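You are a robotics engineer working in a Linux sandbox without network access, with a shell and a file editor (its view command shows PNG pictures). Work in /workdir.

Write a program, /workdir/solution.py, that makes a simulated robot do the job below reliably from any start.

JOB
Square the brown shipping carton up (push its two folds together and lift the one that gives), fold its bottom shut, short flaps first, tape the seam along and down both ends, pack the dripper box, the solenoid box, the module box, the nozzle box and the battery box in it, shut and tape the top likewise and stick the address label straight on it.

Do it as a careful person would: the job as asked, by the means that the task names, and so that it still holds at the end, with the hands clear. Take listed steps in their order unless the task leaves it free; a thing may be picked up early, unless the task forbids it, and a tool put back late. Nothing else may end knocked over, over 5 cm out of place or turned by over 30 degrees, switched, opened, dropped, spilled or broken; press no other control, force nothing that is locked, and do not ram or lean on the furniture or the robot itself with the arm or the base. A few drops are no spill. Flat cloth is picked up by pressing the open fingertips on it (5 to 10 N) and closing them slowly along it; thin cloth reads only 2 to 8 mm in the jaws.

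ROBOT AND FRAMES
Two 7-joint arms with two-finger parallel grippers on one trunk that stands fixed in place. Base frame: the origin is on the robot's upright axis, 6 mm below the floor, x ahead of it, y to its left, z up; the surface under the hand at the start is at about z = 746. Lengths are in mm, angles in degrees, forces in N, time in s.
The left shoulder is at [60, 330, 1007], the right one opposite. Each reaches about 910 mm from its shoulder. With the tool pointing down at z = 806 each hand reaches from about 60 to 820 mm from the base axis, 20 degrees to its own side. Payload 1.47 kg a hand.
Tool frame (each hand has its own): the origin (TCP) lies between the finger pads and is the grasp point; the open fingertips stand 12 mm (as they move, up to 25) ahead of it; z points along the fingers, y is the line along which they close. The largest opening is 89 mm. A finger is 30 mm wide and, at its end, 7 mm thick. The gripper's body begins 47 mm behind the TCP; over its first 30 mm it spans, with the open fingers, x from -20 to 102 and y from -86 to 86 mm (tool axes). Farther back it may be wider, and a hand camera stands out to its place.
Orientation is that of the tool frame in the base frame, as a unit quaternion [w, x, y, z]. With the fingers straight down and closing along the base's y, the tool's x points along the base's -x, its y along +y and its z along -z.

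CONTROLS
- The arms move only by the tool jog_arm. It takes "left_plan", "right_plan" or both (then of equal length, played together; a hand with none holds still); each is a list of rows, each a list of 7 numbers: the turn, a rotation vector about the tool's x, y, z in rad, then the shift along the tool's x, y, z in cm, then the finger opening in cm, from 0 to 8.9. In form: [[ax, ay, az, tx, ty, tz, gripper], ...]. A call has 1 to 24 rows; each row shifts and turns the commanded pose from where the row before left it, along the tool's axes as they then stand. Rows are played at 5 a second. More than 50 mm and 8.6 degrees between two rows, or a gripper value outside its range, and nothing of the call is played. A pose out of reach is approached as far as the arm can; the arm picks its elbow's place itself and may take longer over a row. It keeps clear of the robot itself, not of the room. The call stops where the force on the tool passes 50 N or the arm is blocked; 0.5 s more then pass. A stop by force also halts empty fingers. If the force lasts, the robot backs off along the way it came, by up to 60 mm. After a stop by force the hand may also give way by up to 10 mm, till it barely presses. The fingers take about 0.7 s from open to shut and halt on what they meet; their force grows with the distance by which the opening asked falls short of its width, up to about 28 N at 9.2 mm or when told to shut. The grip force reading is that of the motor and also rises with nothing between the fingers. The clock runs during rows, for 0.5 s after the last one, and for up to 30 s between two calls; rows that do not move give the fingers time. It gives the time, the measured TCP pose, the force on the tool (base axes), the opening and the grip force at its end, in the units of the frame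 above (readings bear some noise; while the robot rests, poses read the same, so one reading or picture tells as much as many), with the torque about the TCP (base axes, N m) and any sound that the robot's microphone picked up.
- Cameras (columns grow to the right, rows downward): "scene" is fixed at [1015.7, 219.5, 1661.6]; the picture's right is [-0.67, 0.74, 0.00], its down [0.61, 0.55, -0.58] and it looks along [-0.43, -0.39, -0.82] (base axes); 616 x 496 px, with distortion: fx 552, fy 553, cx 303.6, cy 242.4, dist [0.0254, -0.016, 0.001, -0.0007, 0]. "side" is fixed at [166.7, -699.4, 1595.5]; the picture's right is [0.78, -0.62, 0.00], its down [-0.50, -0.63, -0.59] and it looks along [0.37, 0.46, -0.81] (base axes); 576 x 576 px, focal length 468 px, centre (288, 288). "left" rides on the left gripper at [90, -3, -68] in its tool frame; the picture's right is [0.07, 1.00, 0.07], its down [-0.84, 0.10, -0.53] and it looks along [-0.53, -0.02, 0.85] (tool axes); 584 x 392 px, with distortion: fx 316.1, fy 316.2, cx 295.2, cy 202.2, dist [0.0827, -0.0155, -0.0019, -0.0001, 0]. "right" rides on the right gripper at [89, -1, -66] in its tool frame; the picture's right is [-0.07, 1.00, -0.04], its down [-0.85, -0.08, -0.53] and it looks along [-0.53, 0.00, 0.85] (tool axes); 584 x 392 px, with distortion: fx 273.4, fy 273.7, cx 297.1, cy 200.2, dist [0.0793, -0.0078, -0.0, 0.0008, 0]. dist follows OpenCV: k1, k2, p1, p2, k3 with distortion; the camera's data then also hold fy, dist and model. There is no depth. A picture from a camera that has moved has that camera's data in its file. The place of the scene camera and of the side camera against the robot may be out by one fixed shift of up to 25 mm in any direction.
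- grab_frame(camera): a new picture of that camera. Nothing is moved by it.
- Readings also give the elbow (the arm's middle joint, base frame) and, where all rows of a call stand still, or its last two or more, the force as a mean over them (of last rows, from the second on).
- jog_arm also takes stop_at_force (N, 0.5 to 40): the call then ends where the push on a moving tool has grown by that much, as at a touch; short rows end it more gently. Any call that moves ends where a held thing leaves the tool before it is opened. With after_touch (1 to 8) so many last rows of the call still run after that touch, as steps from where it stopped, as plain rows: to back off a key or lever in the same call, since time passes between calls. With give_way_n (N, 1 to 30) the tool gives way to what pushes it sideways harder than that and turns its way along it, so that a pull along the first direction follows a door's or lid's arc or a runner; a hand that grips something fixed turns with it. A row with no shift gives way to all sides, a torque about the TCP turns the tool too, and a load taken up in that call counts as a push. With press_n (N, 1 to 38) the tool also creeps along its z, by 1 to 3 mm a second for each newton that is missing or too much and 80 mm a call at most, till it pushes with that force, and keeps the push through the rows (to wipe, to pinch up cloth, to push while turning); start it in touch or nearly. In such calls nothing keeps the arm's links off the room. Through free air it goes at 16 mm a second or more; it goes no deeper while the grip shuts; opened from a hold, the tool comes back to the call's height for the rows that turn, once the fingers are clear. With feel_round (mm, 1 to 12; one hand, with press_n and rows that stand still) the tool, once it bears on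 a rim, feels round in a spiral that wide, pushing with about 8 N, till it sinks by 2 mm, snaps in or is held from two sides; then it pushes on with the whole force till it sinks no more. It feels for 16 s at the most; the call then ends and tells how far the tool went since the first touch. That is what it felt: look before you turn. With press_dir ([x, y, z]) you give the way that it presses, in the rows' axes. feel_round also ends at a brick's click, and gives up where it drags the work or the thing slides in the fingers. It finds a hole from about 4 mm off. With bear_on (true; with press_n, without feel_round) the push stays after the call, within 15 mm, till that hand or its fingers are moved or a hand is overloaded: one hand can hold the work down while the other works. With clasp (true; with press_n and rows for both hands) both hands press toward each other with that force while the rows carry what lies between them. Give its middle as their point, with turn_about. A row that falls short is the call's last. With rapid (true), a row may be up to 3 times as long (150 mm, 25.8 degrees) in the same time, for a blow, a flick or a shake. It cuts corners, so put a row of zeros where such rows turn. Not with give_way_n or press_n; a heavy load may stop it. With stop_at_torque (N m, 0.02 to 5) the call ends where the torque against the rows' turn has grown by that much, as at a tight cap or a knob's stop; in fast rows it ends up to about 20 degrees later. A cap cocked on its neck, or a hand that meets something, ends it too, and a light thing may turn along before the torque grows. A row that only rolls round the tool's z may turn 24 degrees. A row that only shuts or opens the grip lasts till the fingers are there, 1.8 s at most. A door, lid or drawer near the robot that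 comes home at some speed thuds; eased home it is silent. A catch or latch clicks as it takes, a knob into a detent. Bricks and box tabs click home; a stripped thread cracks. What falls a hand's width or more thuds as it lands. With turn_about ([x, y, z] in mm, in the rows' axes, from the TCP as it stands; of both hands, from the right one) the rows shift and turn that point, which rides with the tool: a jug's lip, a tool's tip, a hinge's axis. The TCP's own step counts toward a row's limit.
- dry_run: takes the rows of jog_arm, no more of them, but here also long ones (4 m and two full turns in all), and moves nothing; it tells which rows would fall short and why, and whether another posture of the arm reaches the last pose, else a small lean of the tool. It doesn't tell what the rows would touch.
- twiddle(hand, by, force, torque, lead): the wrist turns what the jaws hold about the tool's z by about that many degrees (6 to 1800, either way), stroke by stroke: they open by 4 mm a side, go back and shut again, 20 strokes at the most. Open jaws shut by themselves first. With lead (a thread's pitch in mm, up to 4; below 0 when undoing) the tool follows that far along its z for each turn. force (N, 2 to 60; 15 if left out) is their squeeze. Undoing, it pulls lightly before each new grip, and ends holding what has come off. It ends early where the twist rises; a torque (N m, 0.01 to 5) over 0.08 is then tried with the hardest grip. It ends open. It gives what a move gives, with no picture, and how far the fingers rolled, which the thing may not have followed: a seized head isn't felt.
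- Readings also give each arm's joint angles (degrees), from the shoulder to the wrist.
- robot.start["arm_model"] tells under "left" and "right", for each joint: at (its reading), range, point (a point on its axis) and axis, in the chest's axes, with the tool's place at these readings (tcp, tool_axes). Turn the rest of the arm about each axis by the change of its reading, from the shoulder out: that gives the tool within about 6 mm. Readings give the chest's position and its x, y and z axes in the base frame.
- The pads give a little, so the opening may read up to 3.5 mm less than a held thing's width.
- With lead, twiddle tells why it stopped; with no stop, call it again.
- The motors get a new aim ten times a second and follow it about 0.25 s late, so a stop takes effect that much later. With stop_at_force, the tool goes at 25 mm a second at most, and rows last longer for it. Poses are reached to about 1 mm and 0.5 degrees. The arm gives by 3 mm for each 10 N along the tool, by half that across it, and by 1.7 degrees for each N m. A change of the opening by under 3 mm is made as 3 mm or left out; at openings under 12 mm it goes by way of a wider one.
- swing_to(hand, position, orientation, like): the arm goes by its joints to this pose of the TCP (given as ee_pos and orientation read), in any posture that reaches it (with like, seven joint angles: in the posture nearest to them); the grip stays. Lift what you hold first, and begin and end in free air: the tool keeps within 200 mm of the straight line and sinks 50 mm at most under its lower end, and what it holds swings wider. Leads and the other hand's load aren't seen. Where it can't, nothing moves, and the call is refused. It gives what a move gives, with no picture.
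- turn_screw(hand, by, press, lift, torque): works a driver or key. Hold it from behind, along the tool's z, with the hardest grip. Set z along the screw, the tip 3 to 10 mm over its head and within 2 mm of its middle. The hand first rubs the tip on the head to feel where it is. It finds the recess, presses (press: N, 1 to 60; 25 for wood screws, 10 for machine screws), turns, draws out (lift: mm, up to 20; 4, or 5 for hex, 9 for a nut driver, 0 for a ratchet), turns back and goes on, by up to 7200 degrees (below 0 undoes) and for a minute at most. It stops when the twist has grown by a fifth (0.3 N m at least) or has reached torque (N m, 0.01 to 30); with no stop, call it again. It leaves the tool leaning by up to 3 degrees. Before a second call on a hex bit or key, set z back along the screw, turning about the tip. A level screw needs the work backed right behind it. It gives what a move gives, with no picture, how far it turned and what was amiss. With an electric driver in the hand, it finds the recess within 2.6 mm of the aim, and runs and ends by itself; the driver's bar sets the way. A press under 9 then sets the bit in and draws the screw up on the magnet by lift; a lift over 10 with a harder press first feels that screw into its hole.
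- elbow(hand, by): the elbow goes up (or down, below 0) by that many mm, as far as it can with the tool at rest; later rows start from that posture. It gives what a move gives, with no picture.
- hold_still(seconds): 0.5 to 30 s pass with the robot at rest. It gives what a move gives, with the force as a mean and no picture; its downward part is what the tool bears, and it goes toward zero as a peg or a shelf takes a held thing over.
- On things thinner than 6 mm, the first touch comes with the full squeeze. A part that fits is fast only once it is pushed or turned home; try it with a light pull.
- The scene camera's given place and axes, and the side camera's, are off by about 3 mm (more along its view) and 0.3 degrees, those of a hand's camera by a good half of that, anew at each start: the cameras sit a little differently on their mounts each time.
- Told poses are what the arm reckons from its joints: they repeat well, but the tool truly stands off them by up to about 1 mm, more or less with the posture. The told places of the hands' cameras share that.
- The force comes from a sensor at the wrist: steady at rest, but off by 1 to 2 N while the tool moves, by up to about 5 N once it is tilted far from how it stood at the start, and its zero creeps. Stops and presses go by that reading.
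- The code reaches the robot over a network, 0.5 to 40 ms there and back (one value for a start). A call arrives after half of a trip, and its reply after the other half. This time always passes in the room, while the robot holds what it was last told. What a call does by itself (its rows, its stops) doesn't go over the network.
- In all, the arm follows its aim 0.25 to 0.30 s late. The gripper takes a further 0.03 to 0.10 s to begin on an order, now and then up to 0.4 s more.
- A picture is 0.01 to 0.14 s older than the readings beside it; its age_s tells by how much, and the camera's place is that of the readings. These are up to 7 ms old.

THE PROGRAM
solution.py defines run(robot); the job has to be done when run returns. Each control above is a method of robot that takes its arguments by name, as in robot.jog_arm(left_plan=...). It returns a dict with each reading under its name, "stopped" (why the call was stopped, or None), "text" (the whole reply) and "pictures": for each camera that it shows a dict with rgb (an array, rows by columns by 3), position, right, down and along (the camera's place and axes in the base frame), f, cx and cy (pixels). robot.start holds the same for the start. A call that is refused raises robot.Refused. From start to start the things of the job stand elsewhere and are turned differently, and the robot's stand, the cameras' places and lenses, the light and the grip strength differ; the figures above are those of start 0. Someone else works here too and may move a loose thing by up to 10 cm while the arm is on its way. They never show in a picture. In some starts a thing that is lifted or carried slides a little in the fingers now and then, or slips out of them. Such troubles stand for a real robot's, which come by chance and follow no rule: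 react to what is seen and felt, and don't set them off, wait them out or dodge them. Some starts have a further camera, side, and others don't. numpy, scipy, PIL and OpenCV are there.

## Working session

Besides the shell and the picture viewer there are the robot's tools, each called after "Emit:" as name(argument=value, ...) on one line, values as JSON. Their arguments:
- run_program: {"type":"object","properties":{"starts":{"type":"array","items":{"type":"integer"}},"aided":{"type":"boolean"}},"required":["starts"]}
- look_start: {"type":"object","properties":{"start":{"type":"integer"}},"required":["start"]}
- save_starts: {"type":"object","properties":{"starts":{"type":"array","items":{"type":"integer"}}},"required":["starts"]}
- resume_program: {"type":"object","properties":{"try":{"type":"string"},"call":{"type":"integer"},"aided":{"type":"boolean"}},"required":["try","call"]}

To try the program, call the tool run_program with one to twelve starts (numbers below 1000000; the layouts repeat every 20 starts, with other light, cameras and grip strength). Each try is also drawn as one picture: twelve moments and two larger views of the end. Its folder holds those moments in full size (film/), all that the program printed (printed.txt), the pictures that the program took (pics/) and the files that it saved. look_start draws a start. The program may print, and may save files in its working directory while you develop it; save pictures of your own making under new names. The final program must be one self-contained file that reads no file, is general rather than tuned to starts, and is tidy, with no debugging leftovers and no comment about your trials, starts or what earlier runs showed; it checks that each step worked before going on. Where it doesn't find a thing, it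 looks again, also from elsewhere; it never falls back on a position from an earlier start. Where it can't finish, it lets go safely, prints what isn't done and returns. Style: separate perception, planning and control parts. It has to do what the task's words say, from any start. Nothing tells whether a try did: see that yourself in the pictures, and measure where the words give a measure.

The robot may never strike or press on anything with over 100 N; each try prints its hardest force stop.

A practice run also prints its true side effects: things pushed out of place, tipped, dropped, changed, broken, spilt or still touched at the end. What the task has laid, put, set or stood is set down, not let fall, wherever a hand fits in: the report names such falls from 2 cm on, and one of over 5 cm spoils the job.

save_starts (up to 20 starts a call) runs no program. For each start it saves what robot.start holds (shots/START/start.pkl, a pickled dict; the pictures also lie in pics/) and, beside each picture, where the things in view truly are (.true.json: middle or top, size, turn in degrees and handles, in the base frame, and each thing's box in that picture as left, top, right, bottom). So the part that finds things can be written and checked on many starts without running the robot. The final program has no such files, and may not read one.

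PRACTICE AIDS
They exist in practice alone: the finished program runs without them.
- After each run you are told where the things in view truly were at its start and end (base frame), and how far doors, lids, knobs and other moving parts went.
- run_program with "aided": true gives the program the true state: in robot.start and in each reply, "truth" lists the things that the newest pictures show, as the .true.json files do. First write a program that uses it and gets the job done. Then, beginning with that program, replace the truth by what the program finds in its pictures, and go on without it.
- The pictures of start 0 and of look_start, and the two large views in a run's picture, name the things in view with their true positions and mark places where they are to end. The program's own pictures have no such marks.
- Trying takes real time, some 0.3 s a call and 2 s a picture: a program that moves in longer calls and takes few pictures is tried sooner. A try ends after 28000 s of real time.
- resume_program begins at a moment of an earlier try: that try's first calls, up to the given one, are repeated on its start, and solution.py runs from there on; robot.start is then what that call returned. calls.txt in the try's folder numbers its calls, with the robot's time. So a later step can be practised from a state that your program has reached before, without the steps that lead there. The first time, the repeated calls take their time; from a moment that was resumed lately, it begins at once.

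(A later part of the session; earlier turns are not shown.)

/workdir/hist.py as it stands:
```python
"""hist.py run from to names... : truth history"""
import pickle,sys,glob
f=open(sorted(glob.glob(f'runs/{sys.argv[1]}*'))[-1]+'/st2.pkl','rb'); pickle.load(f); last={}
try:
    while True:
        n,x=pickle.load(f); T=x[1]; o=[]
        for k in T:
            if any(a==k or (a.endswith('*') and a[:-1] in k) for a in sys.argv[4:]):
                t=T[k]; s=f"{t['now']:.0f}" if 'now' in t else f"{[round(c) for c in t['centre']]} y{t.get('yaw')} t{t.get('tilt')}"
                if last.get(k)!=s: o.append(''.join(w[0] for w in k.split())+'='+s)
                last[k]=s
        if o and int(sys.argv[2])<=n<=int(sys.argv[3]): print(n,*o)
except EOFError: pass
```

```bash
cd /workdir && cat parts/50_control.py parts/55_lookout.py
```

```text
# ======================================================================================
# CONTROL
# ======================================================================================

class NoWay(Failed):
    """An arm cannot get to where it is wanted."""


Load = namedtuple("Load", "name source grasp")
Load.__doc__ = "A thing in a hand: its block as it lay, and the pose and width with which it was gripped."


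class Hands:
    """Moves the two hands by poses in the base frame and keeps their readings."""

    # ahead of the base, to its left, and over the shoulder
    PARKING = {LEFT: ((410, 330, 90), (410, 230, 90), (380, 330, 330), (380, 250, 450)),
               RIGHT: ((410, -450, 90), (410, -300, 90), (280, -660, 90))}

    def __init__(self, robot):
        self.robot = robot
        self.reading = robot.start
        self.planner = MotionPlanner(robot.start)
        self.aim = {hand: opened(self.pose(hand), WIDE) for hand in OTHER}
        self.loads = {}

    def call(self, control, **arguments):
        reply = getattr(self.robot, control)(**arguments)
        if "left_ee_pos" in reply:
            self.reading = reply
        return reply

    def pose(self, hand):
        w, x, y, z = self.reading[hand + "_orientation"]
        return Pose(vec(*self.reading[hand + "_ee_pos"]), Rotation.from_quat([x, y, z, w]).as_matrix(), self.width(hand))

    def width(self, hand):
        return float(self.reading[hand + "_width"])

    def force(self, hand):
        return vec(*self.reading[hand + "_wrist_force"])

    def torque(self, hand):
        return vec(*self.reading[hand + "_torque"])

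    def joints(self, hand):
        return vec(*self.reading[hand + "_joint angles"])

    def bulk(self, hand, path=None):
        """The room that an arm takes up now, or will take up on a path."""
        q = self.joints(hand)[None]
        if path is None:
            return self.planner.bulk(hand, q, self.width(hand))
        return self.planner.bulk(hand, self.planner.arms[hand].follow(q, self.planner.rows(path))[0][0], path[-1].g)

    def view(self, picture):
        """A picture, with the parts marked that show the robot itself."""
        view = View(picture)
        for hand in OTHER:
            pose, (centres, radii, _) = self.pose(hand), self.bulk(hand)
            view.cover(block.carried_by(pose) for block in hand_blocks(pose.g))
            view.cover(Block(centres[0, i], view.axes.T, vec(1, 1, 0.5) * radii[i]) for i in range(len(Arm.ARM_RADII)))
        return view

    def look(self, camera):
        return self.view(self.call("grab_frame", camera=camera)["pictures"][camera])

    def wait(self, seconds):
        self.call("hold_still", seconds=float(seconds))

    def resync(self, hand):
        self.aim[hand] = opened(self.pose(hand), self.aim[hand].g)

    @staticmethod
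    def row(start, goal):
        twist = Rotation.from_matrix(start.R.T @ goal.R).as_rotvec()
        return [*twist.tolist(), *(start.R.T @ (goal.p - start.p) / 10).tolist(), float(goal.g) / 10]

    def load(self, hand, name, balls):
        """Note that a hand has gripped one of the obstacles; balls in the tool's frame cover it from now on."""
        self.loads[hand] = Load(name, self.planner.obstacles.pop(name), opened(self.aim[hand], self.width(hand)))
        self.planner.loads[hand] = balls

    def unload(self, hand):
        """Note that what a hand held now lies under it."""
        name, source, grasp = self.loads.pop(hand)
        now = source.relative_to(grasp).carried_by(self.pose(hand))
        self.planner.obstacles[name] = Block(at_height(now.centre, source.centre[2]), rot(Z, now.yaw - source.yaw) @ source.R, source.half)
        self.planner.loads[hand] = None

    def check(self, trouble):
        """Raise what has gone wrong in a move. Fingers that only pressed on a thing may report it lost, which is harmless."""
        if "blocked" in trouble or "leant on" in trouble:
            self.planner.mind_wall(self.bulk(LEFT))
        lost = "left the tool" in trouble
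        for hand, load in list(self.loads.items()):
            if lost and f"({OTHER[hand]} hand)" not in trouble or self.width(hand) < load.grasp.g - 3:
                self.unload(hand)
                raise Failed(f"the {load.name} has slipped out of the fingers")
        if trouble and not lost:
            raise Failed(trouble)

    def move(self, paths, step=40.0, touch=None):
        """Play paths, given by hand, at `step` mm a row. With `touch`, stop at that force and tell so.

        A hand that carries a load keeps its grip, whatever opening the poses have.
        """
        paths = {hand: [path] if isinstance(path, Pose) else path for hand, path in paths.items()}
        for hand in paths.keys() & self.loads.keys():
            paths[hand] = [opened(pose, self.aim[hand].g) for pose in paths[hand]]
        rows = densify(self.aim, paths, step, 8)
        options = {} if touch is None else {"stop_at_force": float(touch)}
        count = len(next(iter(rows.values())))
        size = math.ceil(count / math.ceil(count / 24))
        for first in range(0, count, size):
            part = {hand: [self.aim[hand]] + rows[hand][first:first + size] for hand in paths}
            plans = {hand + "_plan": list(map(self.row, poses, poses[1:])) for hand, poses in part.items()}
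            reply = self.call("jog_arm", **plans, **options)
            self.aim.update({hand: poses[-1] for hand, poses in part.items()})
            trouble = reply["stopped"] or next((key for key in reply if "out of reach" in key or "leant on" in key), "")
            aims = dict(self.aim)
            for hand in OTHER if trouble else ():
                self.resync(hand)
            if touch and ("as much as was asked" in trouble or "force on the tool" in trouble):
                return True
            self.check(trouble)
            if trouble:
                played = first + int(re.search(r"row (\d+)", trouble)[1]) - 1
                return self.move({**aims, **{hand: rows[hand][played:] for hand in paths}}, step, touch)
        return False

    def play(self, *stages):
        """Play stages one after the other, and tell whether a touch ended them."""
        return any(self.move(stage.paths, step=stage.step, touch=stage.touch) for stage in stages)

    def bear(self, hand, direction, force, unloaded, travel):
        """Creep till a hand pushes with a force. Unlike a stop at a touch, this keeps the other hand's push."""
        gone = 0.0
        for _ in range(16):
            missing = force - (unloaded - self.force(hand)) @ direction
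            if abs(missing) < 0.2 * force:
                return
            step = 3.0 if missing > 0.85 * force else float(np.clip(missing / 1.8, -4, 4))
            gone += step
            if gone > travel:
                break
            self.shift(hand, direction * step)
        raise Failed(f"the {hand} hand finds nothing firm to press on")

    def shift(self, hand, by, **options):
        return self.move({hand: shifted(self.aim[hand], by)}, **options)

    def grip(self, hand, opening):
        self.move({hand: [opened(self.aim[hand], opening)] * 2})
        return self.width(hand)

    def grip_gently(self, hand, width):
        """Close on a thing of about this width with some 12 N; tells whether it is there."""
        asked = width - 2
        while self.grip(hand, asked) > width - 9:
            if self.width(hand) - asked > 4:
                return self.width(hand) < width + 7
            asked = self.width(hand) - 5.5
        return False

    def settle(self, hand, pose):
        """In free air, take out what the hand stands off a pose."""
        actual = self.pose(hand)
        if norm(actual.p - pose.p) > 1.3 or angle_between(actual.R, pose.R) > 0.6 or self.aim[hand].g != pose.g:
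            self.resync(hand)
            self.move({hand: pose})

    def swing(self, hand, goal):
        """Go to a posture by the joints, in stretches short enough to be foreseen; tells whether it got there."""
        start = self.joints(hand)
        length = np.abs((goal - start) * (1, 1, 1, 1, 0.7, 0.7, 0.4)).max()
        if length < 32:
            place, turn = self.planner.arms[hand].forward(goal)[:2]
            x, y, z, w = Rotation.from_matrix(turn).as_quat().tolist()
            with contextlib.suppress(self.robot.Refused):
                reply = self.call("swing_to", hand=hand, position=place.tolist(), orientation=[w, x, y, z], like=goal.tolist())
                self.resync(hand)
                self.check(reply["stopped"] or "")
                if not reply["stopped"]:
                    return np.abs(self.joints(hand) - goal).max() < 15
        return length > 10 and self.swing(hand, (start + goal) / 2) and self.swing(hand, goal)

    def approach(self, hand, paths, touched=(), beside=None):
        """Bring a hand through free air to the start of one of some paths, in a posture that suits all of it.

        `beside` is where the other arm will be meanwhile, if not where it is. Returns the path's index.
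        """
        planner, other = self.planner, self.bulk(OTHER[hand])
        beside = beside or other.padded(20)
        for index, path in enumerate(paths):
            way = planner.straight_way(hand, self.joints(hand), self.aim[hand], path, other, beside, touched)
            if way:
                self.move({hand: way}, step=45)
                self.settle(hand, path[0])
                return index
        for index, path in enumerate(paths):
            for trail in planner.best_trails(hand, path, self.joints(hand), beside, touched)[0][:4]:
                way = planner.joint_way(hand, self.joints(hand), trail[0], self.width(hand), other)
                if way and all(self.swing(hand, posture) for posture in way):
                    self.settle(hand, path[0])
                    return index
        raise NoWay(f"the {hand} arm finds no clear way")

    def park(self, hand, beside=None):
        """Take a hand out of the other's way, up and to its own side."""
        here, level = self.aim[hand], Z * self.planner.arms[hand].shoulder
        turns = sorted((frame(X * lean - Z, heading(yaw)) for lean in (0, 0.5, 2) for yaw in range(0, 360, 45)),
                       key=lambda R: angle_between(R, here.R))
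        self.approach(hand, [[Pose(level + spot, R, here.g)] for spot in self.PARKING[hand] for R in turns[:8]], (), beside)

    def reach(self, hand, paths, touched=()):
        """Like `approach`, but the other hand is idle and makes way if it has to."""
        try:
            return self.approach(hand, paths, touched)
        except NoWay:
            bulks = (self.planner.expected_bulk(hand, path, self.joints(hand), touched) for path in paths)
            self.park(OTHER[hand], next((bulk.padded(30) for bulk in bulks if bulk), None))
            return self.approach(hand, paths, touched)

    def withdraw(self, hand, height):
        """Raise a hand straight up to a height, or as far as it gets."""
        self.resync(hand)
        with contextlib.suppress(Failed):
            self.shift(hand, Z * max(height - self.aim[hand].p[2], 1), step=20)

    def approach_both(self, paths, touched=()):
        """Bring both hands to the starts of paths that they are to play together."""
        touched = (*touched, LEFT, RIGHT)
        for first, clear_away in ((LEFT, False), (RIGHT, False), (LEFT, True), (RIGHT, True)):
            second = OTHER[first]
            expected = self.planner.expected_bulk(second, paths[second], self.joints(second), touched)
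            if expected is None:
                break
            try:
                if clear_away:
                    self.park(second)
                self.approach(first, [paths[first]], touched, expected)
                self.approach(second, [paths[second]], touched, self.bulk(first, paths[first]))
                return
            except NoWay:
                continue
        raise NoWay("the arms find no clear way")


BENCH_UNDER_SHOULDERS = 267     # a first guess, good to some cm; the height is then felt
WALL_GAP = 51                   # from the bench's left end to the wall
SURVEY_SPOTS = ((RIGHT, 510, -530), (RIGHT, 480, -180), (LEFT, 470, 190))
FURTHER_SPOTS = ((LEFT, 370, 170), (LEFT, 640, 100), (RIGHT, 640, -350), (RIGHT, 400, -620), (LEFT, 480, 320))


class Lookout:
    """Takes the hands' cameras to the things, and keeps the scene up to date."""

    def __init__(self, hands, scene):
        self.hands, self.scene = hands, scene

    def picture(self, hand, target, reach, slant=0.0, bias=np.zeros(3)):
        """A picture of a point from above, slanting away from the shoulder at least as much as asked."""
        away = unit(at_height(target - self.hands.planner.arms[hand].shoulder, 0))
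        self.hands.approach(hand, [[pose] for more in (0, 0.25, 0.6)
                                   for pose in viewing_poses(target, reach, away * (slant + more) + bias - Z, self.hands.aim[hand])])
        return self.hands.look(hand)

    def pictures(self, hand, target, reach, slant=0.0, bias=np.zeros(3)):
        """One picture of a point, then further ones from elsewhere for as long as they are wanted."""
        for farther, aside in ((0, 0 * X), (60, 0.3 * Y), (60, -0.3 * Y), (130, 0.25 * X)):
            with contextlib.suppress(NoWay):
                yield self.picture(hand, target, reach + farther, slant, bias + aside)

    def overviews(self, spots):
        for hand, x, y in spots:
            with contextlib.suppress(NoWay):
                yield self.picture(hand, vec(x, y, self.scene.level), 470, bias=X * (x - 390) / 650)

    # ---- the whole bench ----

    def note_all(self, views):
        """Find all things in some views; returns the names of those that are not to be seen."""
        scene, level = self.scene, self.scene.level
        bench = scene.bench = find_bench(views, level)
        label, gun = find_label(views, bench), find_gun(views, level)
        found = {"carton": find_flat_carton(views, level), "gun": gun, "leaflet": find_leaflet(views, bench),
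                 "label": label, "feeder": label and feeder_under(label),
                 **{name: find_box(views, name, level, [gun] if gun else []) for name in BOX_SIZES}}
        scene.obstacles.update({name: block for name, block in found.items() if block},
                               bench=bench._replace(half=bench.half + (10, 300, 0)),
                               wall=spanning((-3000, 3000), (bench.half[1] + WALL_GAP, 3000), (0, 3000), bench.centre, bench.R),
                               back=spanning((bench.half[0], 3000), (-3000, 3000), (0, 3000), bench.centre, bench.R))
        return [name for name, block in found.items() if not block]

    def feel_level(self, views):
        """The height of the bench, by a touch on a bare spot of it."""
        hands = self.hands
        for spot in free_spots(self.scene.bench, self.scene.things(), vec(500, -100, 0), 45)[:120:4]:
            hand, patch = LEFT if spot[1] > 0 else RIGHT, Block(spot, np.eye(3), vec(30, 30, 0)).points(6)
            if norm(spot - hands.planner.arms[hand].shoulder) > 720 or share(views, "wood", patch) < 0.97:
                continue
            poses = [tip_pose(spot, R) for R in upright_turns(hands.aim[hand])]
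            try:
                pose = poses[hands.approach(hand, [from_above(pose, 120) for pose in poses], ("bench",))]
            except NoWay:
                continue
            hands.move({hand: shifted(pose, Z * 35)})
            touched = hands.move({hand: shifted(pose, -Z * 35)}, step=2, touch=3)
            level = hands.pose(hand).p[2] - tip_reach(0)
            hands.shift(hand, Z * 120)
            if touched:
                return level
        raise Failed("the height of the bench cannot be felt")

    def survey(self):
        hands, scene = self.hands, self.scene
        level = scene.level = hands.planner.arms[LEFT].shoulder[2] - BENCH_UNDER_SHOULDERS
        views = [hands.look(hand) for hand in OTHER]
        end = bench_edge(views, level, np.arange(56, 125.), np.arange(250, 1000, 4.))
        scene.obstacles.update(wall=spanning((end.distance + WALL_GAP - 10, 3000), (-3000, 3000), (0, 3000), R=rot(Z, end.yaw)),
                               bench=spanning((0, 3000), (-3000, 3000), (0, level + 110)),
                               back=spanning((620, 3000), (-3000, 3000), (0, level + 300)))
        views += self.overviews(SURVEY_SPOTS)
        self.note_all(views)
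        scene.level = self.feel_level(views)
        further = self.overviews(FURTHER_SPOTS)
        while (missing := self.note_all(views)) and (view := next(further, None)):
            views.append(view)
        if set(missing) - {"leaflet"}:
            raise Failed("not to be seen: " + ", ".join(missing))

    # ---- single things ----

    def locate(self, name, find, free_hands, reach=320):
        """Look closely at a thing where it was last seen; if it is gone, look around for it."""
        def close_look(target):
            hand = min(free_hands, key=lambda hand: norm(target - self.hands.planner.arms[hand].shoulder) + 150 * OUTWARD[hand])
            return next(filter(None, map(find, self.pictures(hand, target, reach))), None)

        target = self.scene.obstacles[name].centre
        spots = [spot for spot in SURVEY_SPOTS[::-1] + FURTHER_SPOTS if spot[0] in free_hands]
        thing = close_look(target) or next(filter(None, map(find, self.overviews(spots))), None)
        if not thing:
            raise Failed(f"the {name} is not to be seen")
        if norm(thing.centre - target) > 70:
            thing = close_look(thing.centre) or thing
        self.scene.obstacles[name] = thing
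        return thing

    def flat_carton(self):
        return self.locate("carton", lambda view: find_flat_carton([view], self.scene.level), [RIGHT], 430)

    def gun(self):
        return self.locate("gun", lambda view: find_gun([view], self.scene.level), [RIGHT], 340)

    def label(self):
        label = self.locate("label", lambda view: find_label([view], self.scene.bench), [LEFT], 280)
        self.scene.obstacles["feeder"] = feeder_under(label)
        return label

    def box(self, name):
        def find(view):
            view.cover([self.scene.obstacles["carton"]])
            return find_box([view], name, self.scene.level, [self.scene.obstacles["gun"]])

        return self.locate(name, find, list(OTHER))

    def carton(self, hand, state):
        """Find the erect carton anew; returns the picture and the angle by which the walls are askew."""
        scene, bulk = self.scene, self.scene.obstacles["carton"]
        if state == "tube":
            views = self.pictures(hand, bulk.at(-40, 0, bulk.half[2]), 340, bias=bulk.R[:, 0] * 0.65)
        else:
            views = self.pictures(hand, bulk.at(0, 0, bulk.half[2]), 300, 0.22)
        for view in views:
            if found := fit_carton(view, state, scene.carton):
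                scene.note_carton(found[0], state in ("shut", "taped"))
                return view, found[1]
        raise Failed(f"the carton is not to be seen as it should be now ({state})")

    def packed(self, hand, names):
        """Look into the carton and note where some boxes lie in it."""
        scene, names = self.scene, list(names)
        first = self.carton(hand, "open")[0]
        floor = scene.carton.centre[2] + Packing.FLOOR
        for view in itertools.chain([first], self.pictures(hand, scene.carton.centre, 400)):
            for name in list(names):
                box = find_box([view], name, floor, [scene.obstacles["gun"]])
                if box and scene.in_carton(box):
                    scene.packed[name] = box
                    names.remove(name)
            if not names:
                return
        raise Failed(f"the {names[0]} box is not to be seen in the carton")

    def tape_holds(self):
        """Whether the flaps stay shut, with tape along the seam and down both ends."""
        view = self.carton(LEFT, "taped")[0]
        carton = self.scene.carton
        u, n = carton.R[:, 0], carton.R[:, 1]
        checks = [shows_tape(view, (carton.at(-100, 0, LID), carton.at(100, 0, LID)), n)]
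        for hand, side in OUTWARD.items():
            tab = carton.at(side * END, 0, LID - 20), carton.at(side * END, 0, LID - 36)
            with contextlib.suppress(NoWay):
                checks.append(shows_tape(self.picture(hand, tab[0], 260, bias=-side * u * 0.7), tab, n))
        return all(checks)
```

```bash
cd /workdir && W=200 ./tr 057_56 168 198
```

```text
#168 t328 tip._approach_both | l [441.8 65.5 944.8] F[-0.2 -1.1 0.4] w60.1 
#169 t330 swing tip._approach_both | r [ 508.1 -353. 991.7] F[-0.1 -0.2 -0.2] w88.8 
#170 t332 swing tip._approach_both | r [ 511.4 -336.7 977.8] F[ 0.1 0. -0.3] w88.4 
#171 t334 swing tip._approach_both | r [ 510.8 -321.6 962.1] F[ 0. 0. -0.1] w88.4 
#172 t336 swing tip._approach_both | r [ 505.6 -307.3 944.6] F[ 0.1 -0.1 -0.3] w88.4 
#173 t337 tip._approach_both | r [ 504.7 -306.6 945.5] F[ 0.2 -0.1 -0.4] w59.7 
#174 t341 tip.play | l [446.5 37.9 875.1] F[-0.4 -0.9 0.4] w60.1 | r [ 500.5 -278.8 874.9] F[ 0.3 0.1 -0.3] w59.7 
#175 t342 tip.play | l [453.7 15.4 873.8] F[-2.9 12.3 2.6] w61.7 | r [ 497.6 -258. 875. ] F[ 2.1 -13.3 -0.1] w60.7 
#176 t346 tip.play | l [444.9 30.8 919. ] F[-1.2 11.1 -0.7] w60.7 | r [ 489.9 -242.2 920.8] F[ 0.6 -12.1 -0.6] w60.4 
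#177 t347 tip.play | l [443.7 31.4 918.1] F[-0.2 0.2 -0.6] w60.1 | r [ 488.6 -243.2 920.4] F[ 0.5 -1.5 -1. ] w59.7 {'stopped': 'stopped in row 3 (right hand): the held thing left the tool; '}
#178 t350 tip.play | l [440.1 28.5 841.9] F[-3.8 12.9 6.9] w62.0 | r [ 487.4 -243. 842.9] F[ -0.3 -13.4 3.9] w61.1 
#179 t351 tip.play | l [439.6 29.7 839.8] F[-0.8 2.2 -0.6] w60.1 | r [ 487.8 -244.2 842.1] F[ 0.3 -2.9 0.6] w59.7 {'stopped': 'touch'}
#180 t352 tip.move | l [438.8 33.5 840.9] F[-0.3 -0.9 0. ] w60.1 | r [ 488.3 -248.9 841.4] F[0. 0.1 0. ] w59.7 
#181 t353 tip.play | l [436.2 44.1 833.6] F[-0.2 -0.8 0. ] w60.1 | r [ 488.7 -254.8 832. ] F[0. 0.1 0. ] w59.7 
#182 t354 tip.play | l [429.9 79. 903.6] F[-0.3 -0.8 -0.1] w60.1 | r [ 494.8 -290.1 902.4] F[ 0. 0.2 -0.1] w59.7 
#183 t358 tip._approach_both | l [436.6 80.2 900.6] F[-0.5 -1.3 0.5] w60.1 
#184 t359 tip._approach_both | l [437. 81.2 899.4] F[-0.5 -1.3 0.4] w60.1 
#185 t362 tip._approach_both | r [ 501.2 -288.7 899.4] F[-0.1 0. -0.5] w59.7 
#186 t363 tip._approach_both | r [ 502.2 -290.5 899.3] F[-0.1 -0.1 -0.5] w59.7 
#187 t367 tip.play | l [441.6 53.7 829.5] F[-0.5 -1.3 0.5] w60.1 | r [ 497.5 -261.8 829.6] F[ 0. -0.1 -0.1] w59.7 
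#188 t368 tip.play | l [448.3 31.2 829.4] F[-3.9 12.9 2.7] w61.1 | r [ 495. -241.6 829. ] F[ 2.6 -13.8 -0.7] w60.7 
#189 t372 tip.play | l [444.3 30. 918.6] F[-3.7 10.6 0. ] w60.7 | r [ 492. -242.9 920. ] F[ 3.6 -11.8 -1.5] w60.7 
#190 t374 tip.play | l [442.4 30.6 918. ] F[ 0. 0.1 -0.4] w60.1 | r [ 490.6 -243.7 921. ] F[ 0.3 -1.5 -0.8] w59.7 {'stopped': 'stopped in row 4 (left hand): the held thing left the tool; '}
#191 t377 tip.play | l [441.3 26.3 798.3] F[-0.9 6.8 4.5] w62.0 | r [ 488.6 -239.7 798.7] F[ 1.8 -7.9 4.7] w62.7 
#192 t378 tip.play | l [442.3 28.2 793.3] F[-1. 3. 0.1] w60.7 | r [ 488.9 -241.2 795.1] F[ 0.7 -3.8 0. ] w61.1 {'stopped': 'touch'}
#193 t380 tip.move | l [440.3 32.6 793.9] F[-0.4 -0.9 -0.1] w60.1 | r [ 489.4 -245.6 794.5] F[-0.1 0.1 -0.4] w59.7 
#194 t380 tip.play | l [436.4 43.5 789.3] F[-0.2 -0.8 -0.1] w60.1 | r [ 490.6 -254. 788.9] F[ 0. 0. -0.1] w59.7 
#195 t382 tip.play | l [431. 79.5 859.2] F[-0.3 -0.8 0. ] w60.1 | r [ 496.1 -290.5 858.5] F[0.2 0. 0.1] w59.7 
#196 t384 turn_over.park | r [ 410.1 -449.7 1096.3] F[-0.2 0.2 -0.4] w59.7 
#197 t388 picture._approach | l [ 397.3 -36.2 1107.7] F[-0.3 -0.4 -0.1] w88.8 
#198 pic left
```

```bash
cd /workdir && sed -n 1,200p parts/40_moves.py
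```

```text
Stage = namedtuple("Stage", "paths step touch", defaults=(40.0, None))
Stage.__doc__ = "Paths by hand, played together at `step` mm a row; a force of `touch` ends them."


def whole(stages):
    paths = {}
    for stage in stages:
        for hand, path in stage.paths.items():
            paths.setdefault(hand, []).extend(path)
    return paths


def both(pose_of, *arguments):
    """The same path for either hand: one pose for each tuple of arguments."""
    return {hand: [pose_of(hand, *values) for values in arguments] for hand in OTHER}


def sweep(first, last, step=10):
    return np.linspace(first, last, 1 + math.ceil(abs(last - first) / step))


def leaning(x, lean):
    """Tool axes with the fingers down, tipped by an angle toward x, the side of the camera."""
    return frame(x * sind(lean) - Z * cosd(lean), x)


def viewing_poses(target, reach, direction, near):
    """Poses from which a hand's camera sees a point along a direction, those most like a given pose first."""
    camera, sight = vec(90, 0, -67), rot(Y, -24)
    turns = [frame(direction, heading(yaw)) @ sight.T for yaw in range(0, 360, 45)]
    turns.sort(key=lambda R: angle_between(R, near.R))
    return [Pose(target - unit(direction) * reach - R @ camera, R, WIDE) for R in turns]


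def upright_turns(near):
    return sorted((leaning(heading(yaw), 0) for yaw in range(0, 360, 45)), key=lambda R: angle_between(R, near.R))


def room_at(points, bench, things):
    """How far points lie from the nearest thing, and within the bench's edges."""
    inside = (bench.half - np.abs((points - bench.centre) @ bench.R))[..., :2].min(-1)
    return np.min([thing.distance(points) for thing in things], 0), inside


def free_spots(bench, things, near, radius):
    """Points of the bench with room around them, the roomier and nearer ones first."""
    points = Block(bench.at(0, 0, bench.half[2]), bench.R, bench.half * (1, 1, 0)).points(20)
    room = np.minimum(*room_at(points + Z * 5, bench, things))
    order = np.argsort(np.linalg.norm((points - near)[:, :2], axis=1) / 4 - np.minimum(room, radius + 40))
    return points[order[room[order] > radius]]


def spread_out(places, ideal, scale, suits, most):
    """Some suitable places that differ from each other, from the one nearest to an ideal on."""
    chosen = []
    for place in sorted(map(np.array, places), key=lambda place: norm((place - ideal) / scale)):
        if len(chosen) < most and all(norm((place - other) / scale) > 0.8 for other in chosen) and suits(place):
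            chosen.append(place)
            yield place


@lru_cache(maxsize=None)
def hand_points(opening):
    return np.vstack([part.points(10 if i < 6 else 25) for i, part in enumerate(hand_blocks(opening))])


def hand_gap(poses, blocks):
    """The least distance between the gripper, in some poses, and some blocks."""
    points = np.vstack([pose.p + hand_points(round(pose.g)) @ pose.R.T for pose in poses])
    return min((block.distance(points).min() for block in blocks), default=np.inf)


def from_above(pose, height=110):
    return [shifted(pose, Z * height), pose]


def dragged(flat, goal):
    """The flat carton on its way to a place; it has shifted before it has turned much."""
    return [placed(flat.centre + (goal.centre - flat.centre) * min(1, 2.5 * share), flat.centre[2],
                   flat.yaw + wrap(goal.yaw - flat.yaw) * share ** 1.5, FLAT_HALF) for share in np.linspace(0, 1, 11)]


def dragging_stages(flat, goal, flips):
    """Two fingertips pin the flat carton and slide it along."""
    aside = -90 - flat.yaw - wrap(goal.yaw - flat.yaw) / 2

    def finger(hand, carton, above=0):
        out = OUTWARD[hand] * heading(carton.yaw + aside)
        return touching(carton.at(0, 0, FLAT_HALF[2] + above) + 100 * out, Z, frame(-Z - 0.4 * out, np.cross(Z, out) * flips[hand]))

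    return [Stage(both(finger, (flat, 90), (flat, 3))),
            Stage(both(finger, *[(carton, 3) for carton in dragged(flat, goal)]), 8),
            Stage(both(finger, (goal, 90)))]


def fold_offsets(flat, things):
    """For each hand, how far from the middle of its fold the fingers have the best room."""
    def room(hand, offset):
        point = flat.at(OUTWARD[hand] * (flat.half[0] + 14), offset, -flat.half[2])
        return min(hand_gap([tip_pose(point, leaning(flat.R[:, 1], 0))], things), 12)

    return {hand: max((0, -24, 24), key=partial(room, hand)) for hand in OTHER}


def squaring_stages(flat, slide, flips, offsets):
    """Push the folds together, lift the right one, and bend the walls past square so that they stay up.

    The carton slides to the right as it rises, which leaves the left hand room to lean away from it.
    """
    u, v = flat.R[:, 0], flat.R[:, 1]

    def finger(hand, angle, along, up, tilt):
        fold = flat.at(slide * min(1, (1 - cosd(angle)) / (1 - cosd(80))) - flat.half[0], offsets[hand], 2 - flat.half[2])
        R = rot(v, OUTWARD[hand] * tilt) @ frame(-Z, v * flips[hand])
        return tip_pose(fold + u * along + Z * up, R, y=-7 * OUTWARD[hand] * np.sign(R[:, 1] @ u))

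    def at_fold(hand, angle, squeeze=0, above=0):
        if hand == RIGHT:
            return finger(hand, angle, 222 + 180 * cosd(angle) - squeeze, 180 * sind(angle) - 6 + above, 0)
        tilt = np.clip(angle - 35, 0, 45)
        return finger(hand, angle, squeeze, 14 * sind(tilt) + above, tilt)

    def at_wall(angle, radius, tilt=45):
        return finger(RIGHT, 90, 222 + radius * cosd(angle), radius * sind(angle), tilt)

    def on_top(angle, above=0):
        return finger(RIGHT, 90, 180 + 184 * cosd(angle), 184 * sind(angle) + 12 + above, 45)

    return [
        Stage(both(at_fold, (2, -7, 90), (2, -7, 16))),
        Stage(both(at_fold, (2, -7)), 5, 5),
        Stage(both(at_fold, (2, 15)), 4),
        Stage(both(at_fold, (5, 15), (8, 14), (12, 10), (16, 7), (20, 4), (30, 2)), 5),
        Stage(both(at_fold, *[(angle,) for angle in sweep(35, 80, 5)]), 12),
        Stage({RIGHT: [at_wall(80, 174, tilt) for tilt in (15, 30, 45)]
               + [at_wall(angle, 170) for angle in sweep(85, 100, 5)] + [on_top(110)]}, 10),
        Stage({LEFT: [at_fold(LEFT, 80, -10), at_fold(LEFT, 80, -80, 65), at_fold(LEFT, 80, -130, 210)]}),
        Stage({RIGHT: [on_top(angle) for angle in sweep(115, 136, 5)]}, 8),
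        Stage({RIGHT: [on_top(angle) for angle in sweep(130, 95, 5)] + [on_top(70, 50)]}, 12)]


def tipping_stages(start, goal, level, azimuth, turn, flip):
    """Clasp the carton by its end walls, lift it, tip it about its length and set it down."""

    def clasp(hand, share, z, gap):
        u = heading(start.yaw + wrap(goal.yaw - start.yaw) * min(1, 2 * share))
        up = rot(-u, azimuth + turn * share) @ Z
        centre = at_height(start.centre + (goal.centre - start.centre) * min(1, 2 * share), z)
        return tip_pose(centre + OUTWARD[hand] * u * (END + 1 + gap), frame(-OUTWARD[hand] * u - up, up * flip), 60, x=15 * flip)

    first, high, last = start.centre[2], level + 180, goal.centre[2]
    return [
        Stage(both(clasp, (0, first + 70, 50), (0, first, 22)), 10, 6),
        Stage(both(clasp, (0, first, -7)), 6),
        Stage(both(clasp, (0, first + 10, -7), *[(share, high, -7) for share in np.linspace(0, 1, 16)], (1, last + 7, -7)), 15),
        Stage(both(clasp, (1, last - 10, -7)), 3, 2),
        Stage(both(clasp, (1, last, 14)), 7),
        Stage(both(clasp, (1, last + 15, 25), (1, last + 70, 50)))]


def tipping_variants(start, goal, level, turn):
    """Ways to tip the carton; hands that end low stay nearly upright, to keep the knuckles off the bench."""
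    ends = (30, 15) if goal.centre[2] - level < LYING - 10 else (60, 45, 30) if turn > 0 else (30, 45, 60)
    return [tipping_stages(start, goal, level, math.copysign(end, turn) - turn, turn, flip) for flip in (-1, 1) for end in ends]


class Flaps:
    """Paths for folding the upper flaps of the carton and for holding them shut.

    A push from the side would only shove the light carton away. So a fingertip bears down on the
    flap's edge, which pins the carton, and leads it inward till the flap can be pressed from above.
    Each such path begins over the edge, and its second pose is on the edge.
    """

    def __init__(self, carton):
        self.carton = carton
        self.u, self.n = carton.R[:, 0], carton.R[:, 1]
        self.low = leaning(self.u * cosd(33) - self.n * sind(33), 55)

    def point(self, out, angle, radius, along=0):
        """A point of the flap of the wall that faces `out`."""
        reach, hinge = (END, SHORT_HINGE) if abs(out @ self.u) > 0.5 else (SIDE, LONG_HINGE)
        return self.carton.at(along, 0, hinge) + out * (reach - 1) + (Z * cosd(angle) - out * sind(angle)) * radius

    def on_face(self, out, angle, R, along=0):
        normal = out * cosd(angle) + Z * sind(angle)
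        return touching(self.point(out, angle, 60, along) + 2 * normal, normal, R)

    def by_edge(self, out, along, turn_at):
        path = [tip_pose(self.point(out, angle, FLAP - sunk, along), turn_at(angle))
                for angle, sunk in ((0, 5), (8, 5), (16, 4), (24, 3), (32, 2), (42, 1))]
        return [shifted(path[0], Z * 40)] + path

    def short(self, hand, angle):
        def turn_at(angle):
            return leaning(self.u, -OUTWARD[hand] * min(10 + angle * 0.4, 25))

        out = OUTWARD[hand] * self.u
        return self.by_edge(out, 0, turn_at) + [self.on_face(out, a, turn_at(a)) for a in sweep(70, angle)]
```

```bash
cd /workdir && python3 hist.py 057_56 174 198 carton 2>&1 | cut -c1-160 | head -30
```

```text
Traceback (most recent call last):
  File "/workdir/hist.py", line 3, in <module>
    f=open(sorted(glob.glob(f'runs/{sys.argv[1]}*'))[-1]+'/st2.pkl','rb'); pickle.load(f); last={}
           ~~~~~~~~~~~~~~~~~~~~~~~~~~~~~~~~~~~~~~~~~^^^^
IndexError: list index out of range
```

```bash
cd /workdir && python3 hist.py 057_start56 174 198 carton 2>&1 | cut -c1-130 | head -24; for r in 057_54 057_55 057_57; do echo $r; grep -h 'tip.play' runs/${r/_/_start}/trace.txt | sed 's/tip.play//; s/\[ *[-0-9. ]*\] F/F/g' | cut -c1-90 | awk 'NR%6==3 || /stopped in/' | head -5; done
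```

```text
175 c=[382, -139, 873] y-81.0 t90
176 c=[415, -117, 842] y-81.0 t37
177 c=[409, -118, 828] y-81.0 t40
178 c=[472, -108, 741] y-80.0 t3
179 c=[473, -108, 739] y-80.0 t1
180 c=[474, -108, 738] y-81.0 t0
188 c=[476, -106, 739] y-81.0 t0
189 c=[543, -95, 867] y-80.0 t53
190 c=[540, -96, 848] y-80.0 t52
191 c=[442, -113, 738] y-81.0 t0
192 c=[440, -113, 738] y-81.0 t1
193 c=[439, -113, 738] y-80.0 t0
057_54
#42 t109 jog_a  | l F[-3.9 12.1 -1.6] w60.8 | r F[  2.7 -11.8  -1.1] w61.2 
#157 t300 jog_a  | l F[-2.6  9.9  2.6] w60.8 | r F[ 1.4 -8.7 -2.3] w60.0 
#176 t334 jog_a  | l F[-1.8  1.2 -0.6] w60.0 | r F[-0.4  0.7 -1.8] w59.6 
#183 t348 jog_a  | l F[ 0.8 -0.7 -0.9] w60.0 | r F[-1.1  1.3 -0.5] w59.6 
057_55
#68 t141 jog_a  | l F[-3.   9.5 -0.8] w60.4 | r F[ 5.1 -9.  -1.1] w58.3 
#195 t348 jog_a  | l F[-3.7 15.   1.8] w60.8 | r F[  6.1 -12.9  -3.1] w60.8 
#202 t359 jog_a  | l F[ 0.   0.5 -0.7] w60.0 | r F[ 2.4  0.5 -1.4] w59.5 
#218 t388 jog_a  | l F[-0.1  0.6 -0.6] w60.0 | r F[ 2.3 -0.1 -1.8] w59.5 
057_57
#56 t146 jog_a  | l F[-0.1 12.9  1.2] w60.4 | r F[  0.8 -10.4   0.9] w59.6 
#178 t343 jog_a  | l F[-1.8 11.6  4.7] w60.8 | r F[ 1.3 -8.5  0.5] w60.0 
#198 t378 jog_a  | l F[0.5 3.3 3.7] w58.8 | r F[0.9 1.8 1.7] w59.6 
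#205 t391 jog_a  | l F[ 0.3 -0.4  2.8] w58.8 | r F[ 0.1 -0.9 -1. ] w59.6 
```

```bash
cd /workdir && sed -n 200,410p parts/40_moves.py
```

```text
    def off_short(self, hand, angle):
        path = self.short(hand, angle)
        return path[:6:-1] + [shifted(path[6], Z * 55 + OUTWARD[hand] * self.u * 30)]

    def across_short(self, above):
        """Wide open over both short flaps, leaning back from the far long flap."""
        back = 2 + np.clip(above - 15, 0, 50) / 2
        return touching(self.carton.at(0, -back, SHORT_HINGE + 2 + above), Z, leaning(self.n, 12), WIDE)

    def far(self):
        def turn_at(angle):
            return rot(self.u, -min(14 + angle * 0.4, 30)) @ frame(self.u * 0.55 - Z, self.n)

        return self.by_edge(self.n, -65, turn_at) + [self.on_face(self.n, a, turn_at(a), -65) for a in (60, 75, 90)]

    def near(self):
        """It ends with the fingertip across the seam, holding both long flaps."""
        def turn_at(angle):
            return leaning(self.n, 10 - angle / 9)

        return (self.by_edge(-self.n, 45, turn_at)
                + [tip_pose(self.point(-self.n, angle, FLAP, 45), turn_at(angle)) for angle in (58, 74, 90)])

    def on_seam(self, above):
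        return tip_pose(self.carton.at(-80, 0, LID + above), self.low, 56, x=-15)

    def on_corner(self, above):
        return tip_pose(self.carton.at(-80, 66, LID + above), self.low, 0, x=-15)

    def to_seam(self):
        return [shifted(self.far()[-1], Z * 35), self.on_seam(35), self.on_seam(0)]

    def to_corner(self):
        return [opened(self.on_seam(20), 62), self.on_corner(20), self.on_corner(0)]

    def left_path(self):
        """All that the left hand does from the long flaps on till the seam is taped."""
        return self.far() + self.to_seam() + self.to_corner()


def gun_grasps(gun):
    """The hand leans toward the handle's end, so that the handle comes to rest under the gripper."""
    return [Pose(gun.at(*GUN_GRIP), leaning(gun.R[:, 0], lean), 56) for lean in (44, 36, 28)]


def gun_as_held():
    gun = Block(np.zeros(3), rot(X, 180), GUN_HALF)
    return gun.relative_to(Pose(gun.at(*GUN_GRIP), leaning(X, GUN_REST), 0))


def gun_balls(held):
    spots = ((38, -9, 62), (100, 30, 32), (138, 45, 32), (-100, 15, 22), (-135, 15, 22))
    return np.array([[*held.at(x, y, 0), radius] for x, y, radius in spots])


class TapeRun:
    """The way of the gun's roller: up the right wall, along the seam and down the left wall.

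    A place on it is the distance to the left of the carton's middle, the height over the lid,
    and the slope of the handle.
    """

    WALL, TAB, STEEP, SHALLOW = END + 14, -42.0, 85, 42

    def __init__(self, carton, held):
        self.carton, self.held = carton, held
        self.ahead = -carton.R[:, 0]

    def pose(self, along, up, slope):
        x = -self.ahead * cosd(slope) - Z * sind(slope)
        y = self.ahead * sind(slope) - Z * cosd(slope)
        R = np.column_stack([x, y, np.cross(x, y)])
        return self.held.carrier(self.carton.at(-along, 0, LID + up) - R @ GUN_ROLLER, R)

    def place(self, pose):
        offset = self.held.carried_by(pose).at(*GUN_ROLLER) - self.carton.at(0, 0, LID)
        return offset @ self.ahead, offset[2]

    def lead_in(self):
        return [self.pose(-self.WALL - gap, up, self.STEEP) for gap, up in ((55, 40), (30, self.TAB), (7, self.TAB))]

    def climb(self, wall):
        places = ((wall, -2), (wall + 4, 4), (wall + 12, 7), (-85, 7))
        return [self.pose(along, up, self.STEEP) for along, up in places]

    def first_half(self, top):
        return [self.pose(10, top, self.STEEP)]

    def second_half(self, top):
        places = ((105, top), (118, 8), (129, 4), (137, -5), (137, -18))
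        return ([self.pose(10 + 95 * share, top, self.STEEP + (self.SHALLOW - self.STEEP) * share) for share in np.arange(1, 8) / 8]
                + [self.pose(along, up, self.SHALLOW) for along, up in places])

    def descent(self, wall):
        return [self.pose(wall, self.TAB, self.SHALLOW)]

    def cut(self):
        """Raising the handle while going back over the carton draws the blade through the tape."""
        return [self.pose(*place) for place in ((150, self.TAB, self.SHALLOW), (150, -20, self.SHALLOW), (165, 30, self.SHALLOW),
                                                (150, 70, self.STEEP), (-60, 80, self.STEEP))]

    def path(self):
        return (self.lead_in() + self.climb(-self.WALL) + self.first_half(7) + self.second_half(7)
                + self.descent(self.WALL) + self.cut())


class Packing:
    """Where the next box goes: three into corners, one where room is left, the last onto the lowest.

    Between the raised flaps the upright hand fits only near the middle. So it reaches a corner rolled
    to one side, and sets the box down on a long edge, from which it settles flat.
    """

    FLOOR, ROOM = 6 - LID, vec(END - 10, SIDE - 10)

    def __init__(self, carton, packed):
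        self.carton, self.boxes = carton, sorted(packed.values(), key=lambda box: box.half[2])
        self.support = self.boxes.pop(0) if len(packed) >= 4 else None

    def local(self, points):
        return (points - self.carton.centre) @ self.carton.R

    def spots(self, half):
        """Places for the foot of a box, each with how far it may stay short of it."""
        if self.support:
            return [(self.local(self.support.at(0, 0, self.support.half[2])), 22)]
        taken, corner = [np.sign(self.local(box.centre)[0]) for box in self.boxes], self.ROOM[0] - half[0]
        if len(taken) == 3:
            places = itertools.product((-1, 1), (8, 22, 32, 42, 53), (corner, 40, 15))
        else:
            places = [(end, across, corner) for end in (-1, 1) for across in ((28, 40, 53) if end in taken else (53,))]
        return [(vec(end * along, side * across, self.FLOOR), 52) for end, across, along in places for side in (1, -1)]

    def setting(self, held, spot, turn):
        """The pose that brings a held box as near to a spot as the hand fits, and the box as it then comes to lie."""
        roll = rot(X, np.interp(spot[1], (-53, -33, 33, 53), (-26, -18, 18, 26)))
        from_edge = held.half * (0, np.sign(spot[1]), 1)
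        centre = spot - from_edge * Y + roll @ from_edge
        pose = held.carrier(self.carton.at(*centre), self.carton.R @ roll @ rot(Z, turn), 2 * held.half[1] + 7)
        hand = self.local(pose.p + hand_points(round(pose.g)) @ pose.R.T)
        along = hand[hand[:, 2] < STANDING + 6, 0]
        back = self.carton.R[:, 0] * np.clip(0, -self.ROOM[0] - along.min(), self.ROOM[0] - along.max())
        return shifted(pose, back), Block(self.carton.at(*spot) + Z * held.half + back, self.carton.R, held.half)

    def paths(self, held):
        """Ways down into the carton for a held box, each after a measure of how well it suits; the best first."""
        rated = []
        for (spot, slack), turn in itertools.product(self.spots(held.half), (0, 180)):
            pose, box = self.setting(held, spot, turn)
            gap = min(hand_gap([pose], self.boxes) + 3, *(other.distance(box.points(12)).min() for other in self.boxes), 10)
            overhead = pose._replace(p=at_height(pose.p, self.carton.centre[2] + STANDING + 70))
            rated.append((min(2 * gap, slack - abs(self.local(box.centre)[0] - spot[0])), [overhead, pose]))
        return sorted((pair for pair in rated if pair[0] > 0), key=score_of, reverse=True)


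def box_grasp(box, turn, lean, offset):
    """A grip from above. The camera is turned against the box's length, and `offset` is a share of the way to its end."""
    x = heading(box.yaw + turn)
    length, width = box.half[1::-1] if turn % 180 else box.half[:2]
    spot = box.at(0, 0, max(5 - box.half[2], box.half[2] - 24)) + x * offset * (length - 19)
    return touching(spot, Z, leaning(x, lean), min(2 * width, WIDE))


def with_room(grasps, neighbours):
    """Those grips for which the fingers have room, opened as far as it allows."""
    for grasp in grasps:
        tried = [opened(grasp, min(grasp.g + more, WIDE)) for more in (22, 13, 7) if grasp.g + 7 <= WIDE]
        yield from itertools.islice((pose for pose in tried if hand_gap([pose], neighbours) > 2), 1)


def pinching(point, ahead, pitch, flip):
    """The pose that holds the label by its end, so that the spot where it bends is at a point."""
    R = frame(ahead * cosd(pitch) - Z * sind(pitch), np.cross(Z, ahead) * flip)
    return tip_pose(point - R[:, 2] * (LABEL_BEND - 18), R)


def label_path(label, pitch, flip):
    """The way to a nearly level grip on the end of the label that stands out of the feeder."""
    grasp = opened(pinching(label.at(LABEL_BEND - label.half[0], 0, 0), label.R[:, 0], pitch, flip), 15 + pitch)
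    return from_above(shifted(grasp, -45 * label.R[:, 0]), 60) + [grasp]


class Labelling:
    """The label comes in from the left, its drooping end first, and lies down on one long flap."""

    def __init__(self, carton, side, flip):
        self.u, self.flip = carton.R[:, 0], flip
        self.place = Block(carton.at(0, side * 44, LID), carton.R, LABEL_HALF)

    def laying(self):
        end, free = LABEL_HALF[0], 2 * LABEL_HALF[0] - LABEL_BEND
        path = [pinching(self.place.at(end - free * cosd(slope), 0, free * sind(slope) + 1), self.u, 40, self.flip)
                for slope in sweep(54, 0)]
        return [shifted(path[0], Z * 50)] + path

    def leaving(self):
        pose = opened(self.laying()[-1], 14)
        return [pose, shifted(pose, -self.u * 26), shifted(pose, Z * 60 - self.u * 130)]

    def path(self):
        return self.laying() + self.leaving()

    def pressing(self, along, across=0, above=0):
        return touching(self.place.at(along, across, above), Z, leaning(self.u, -8))
```

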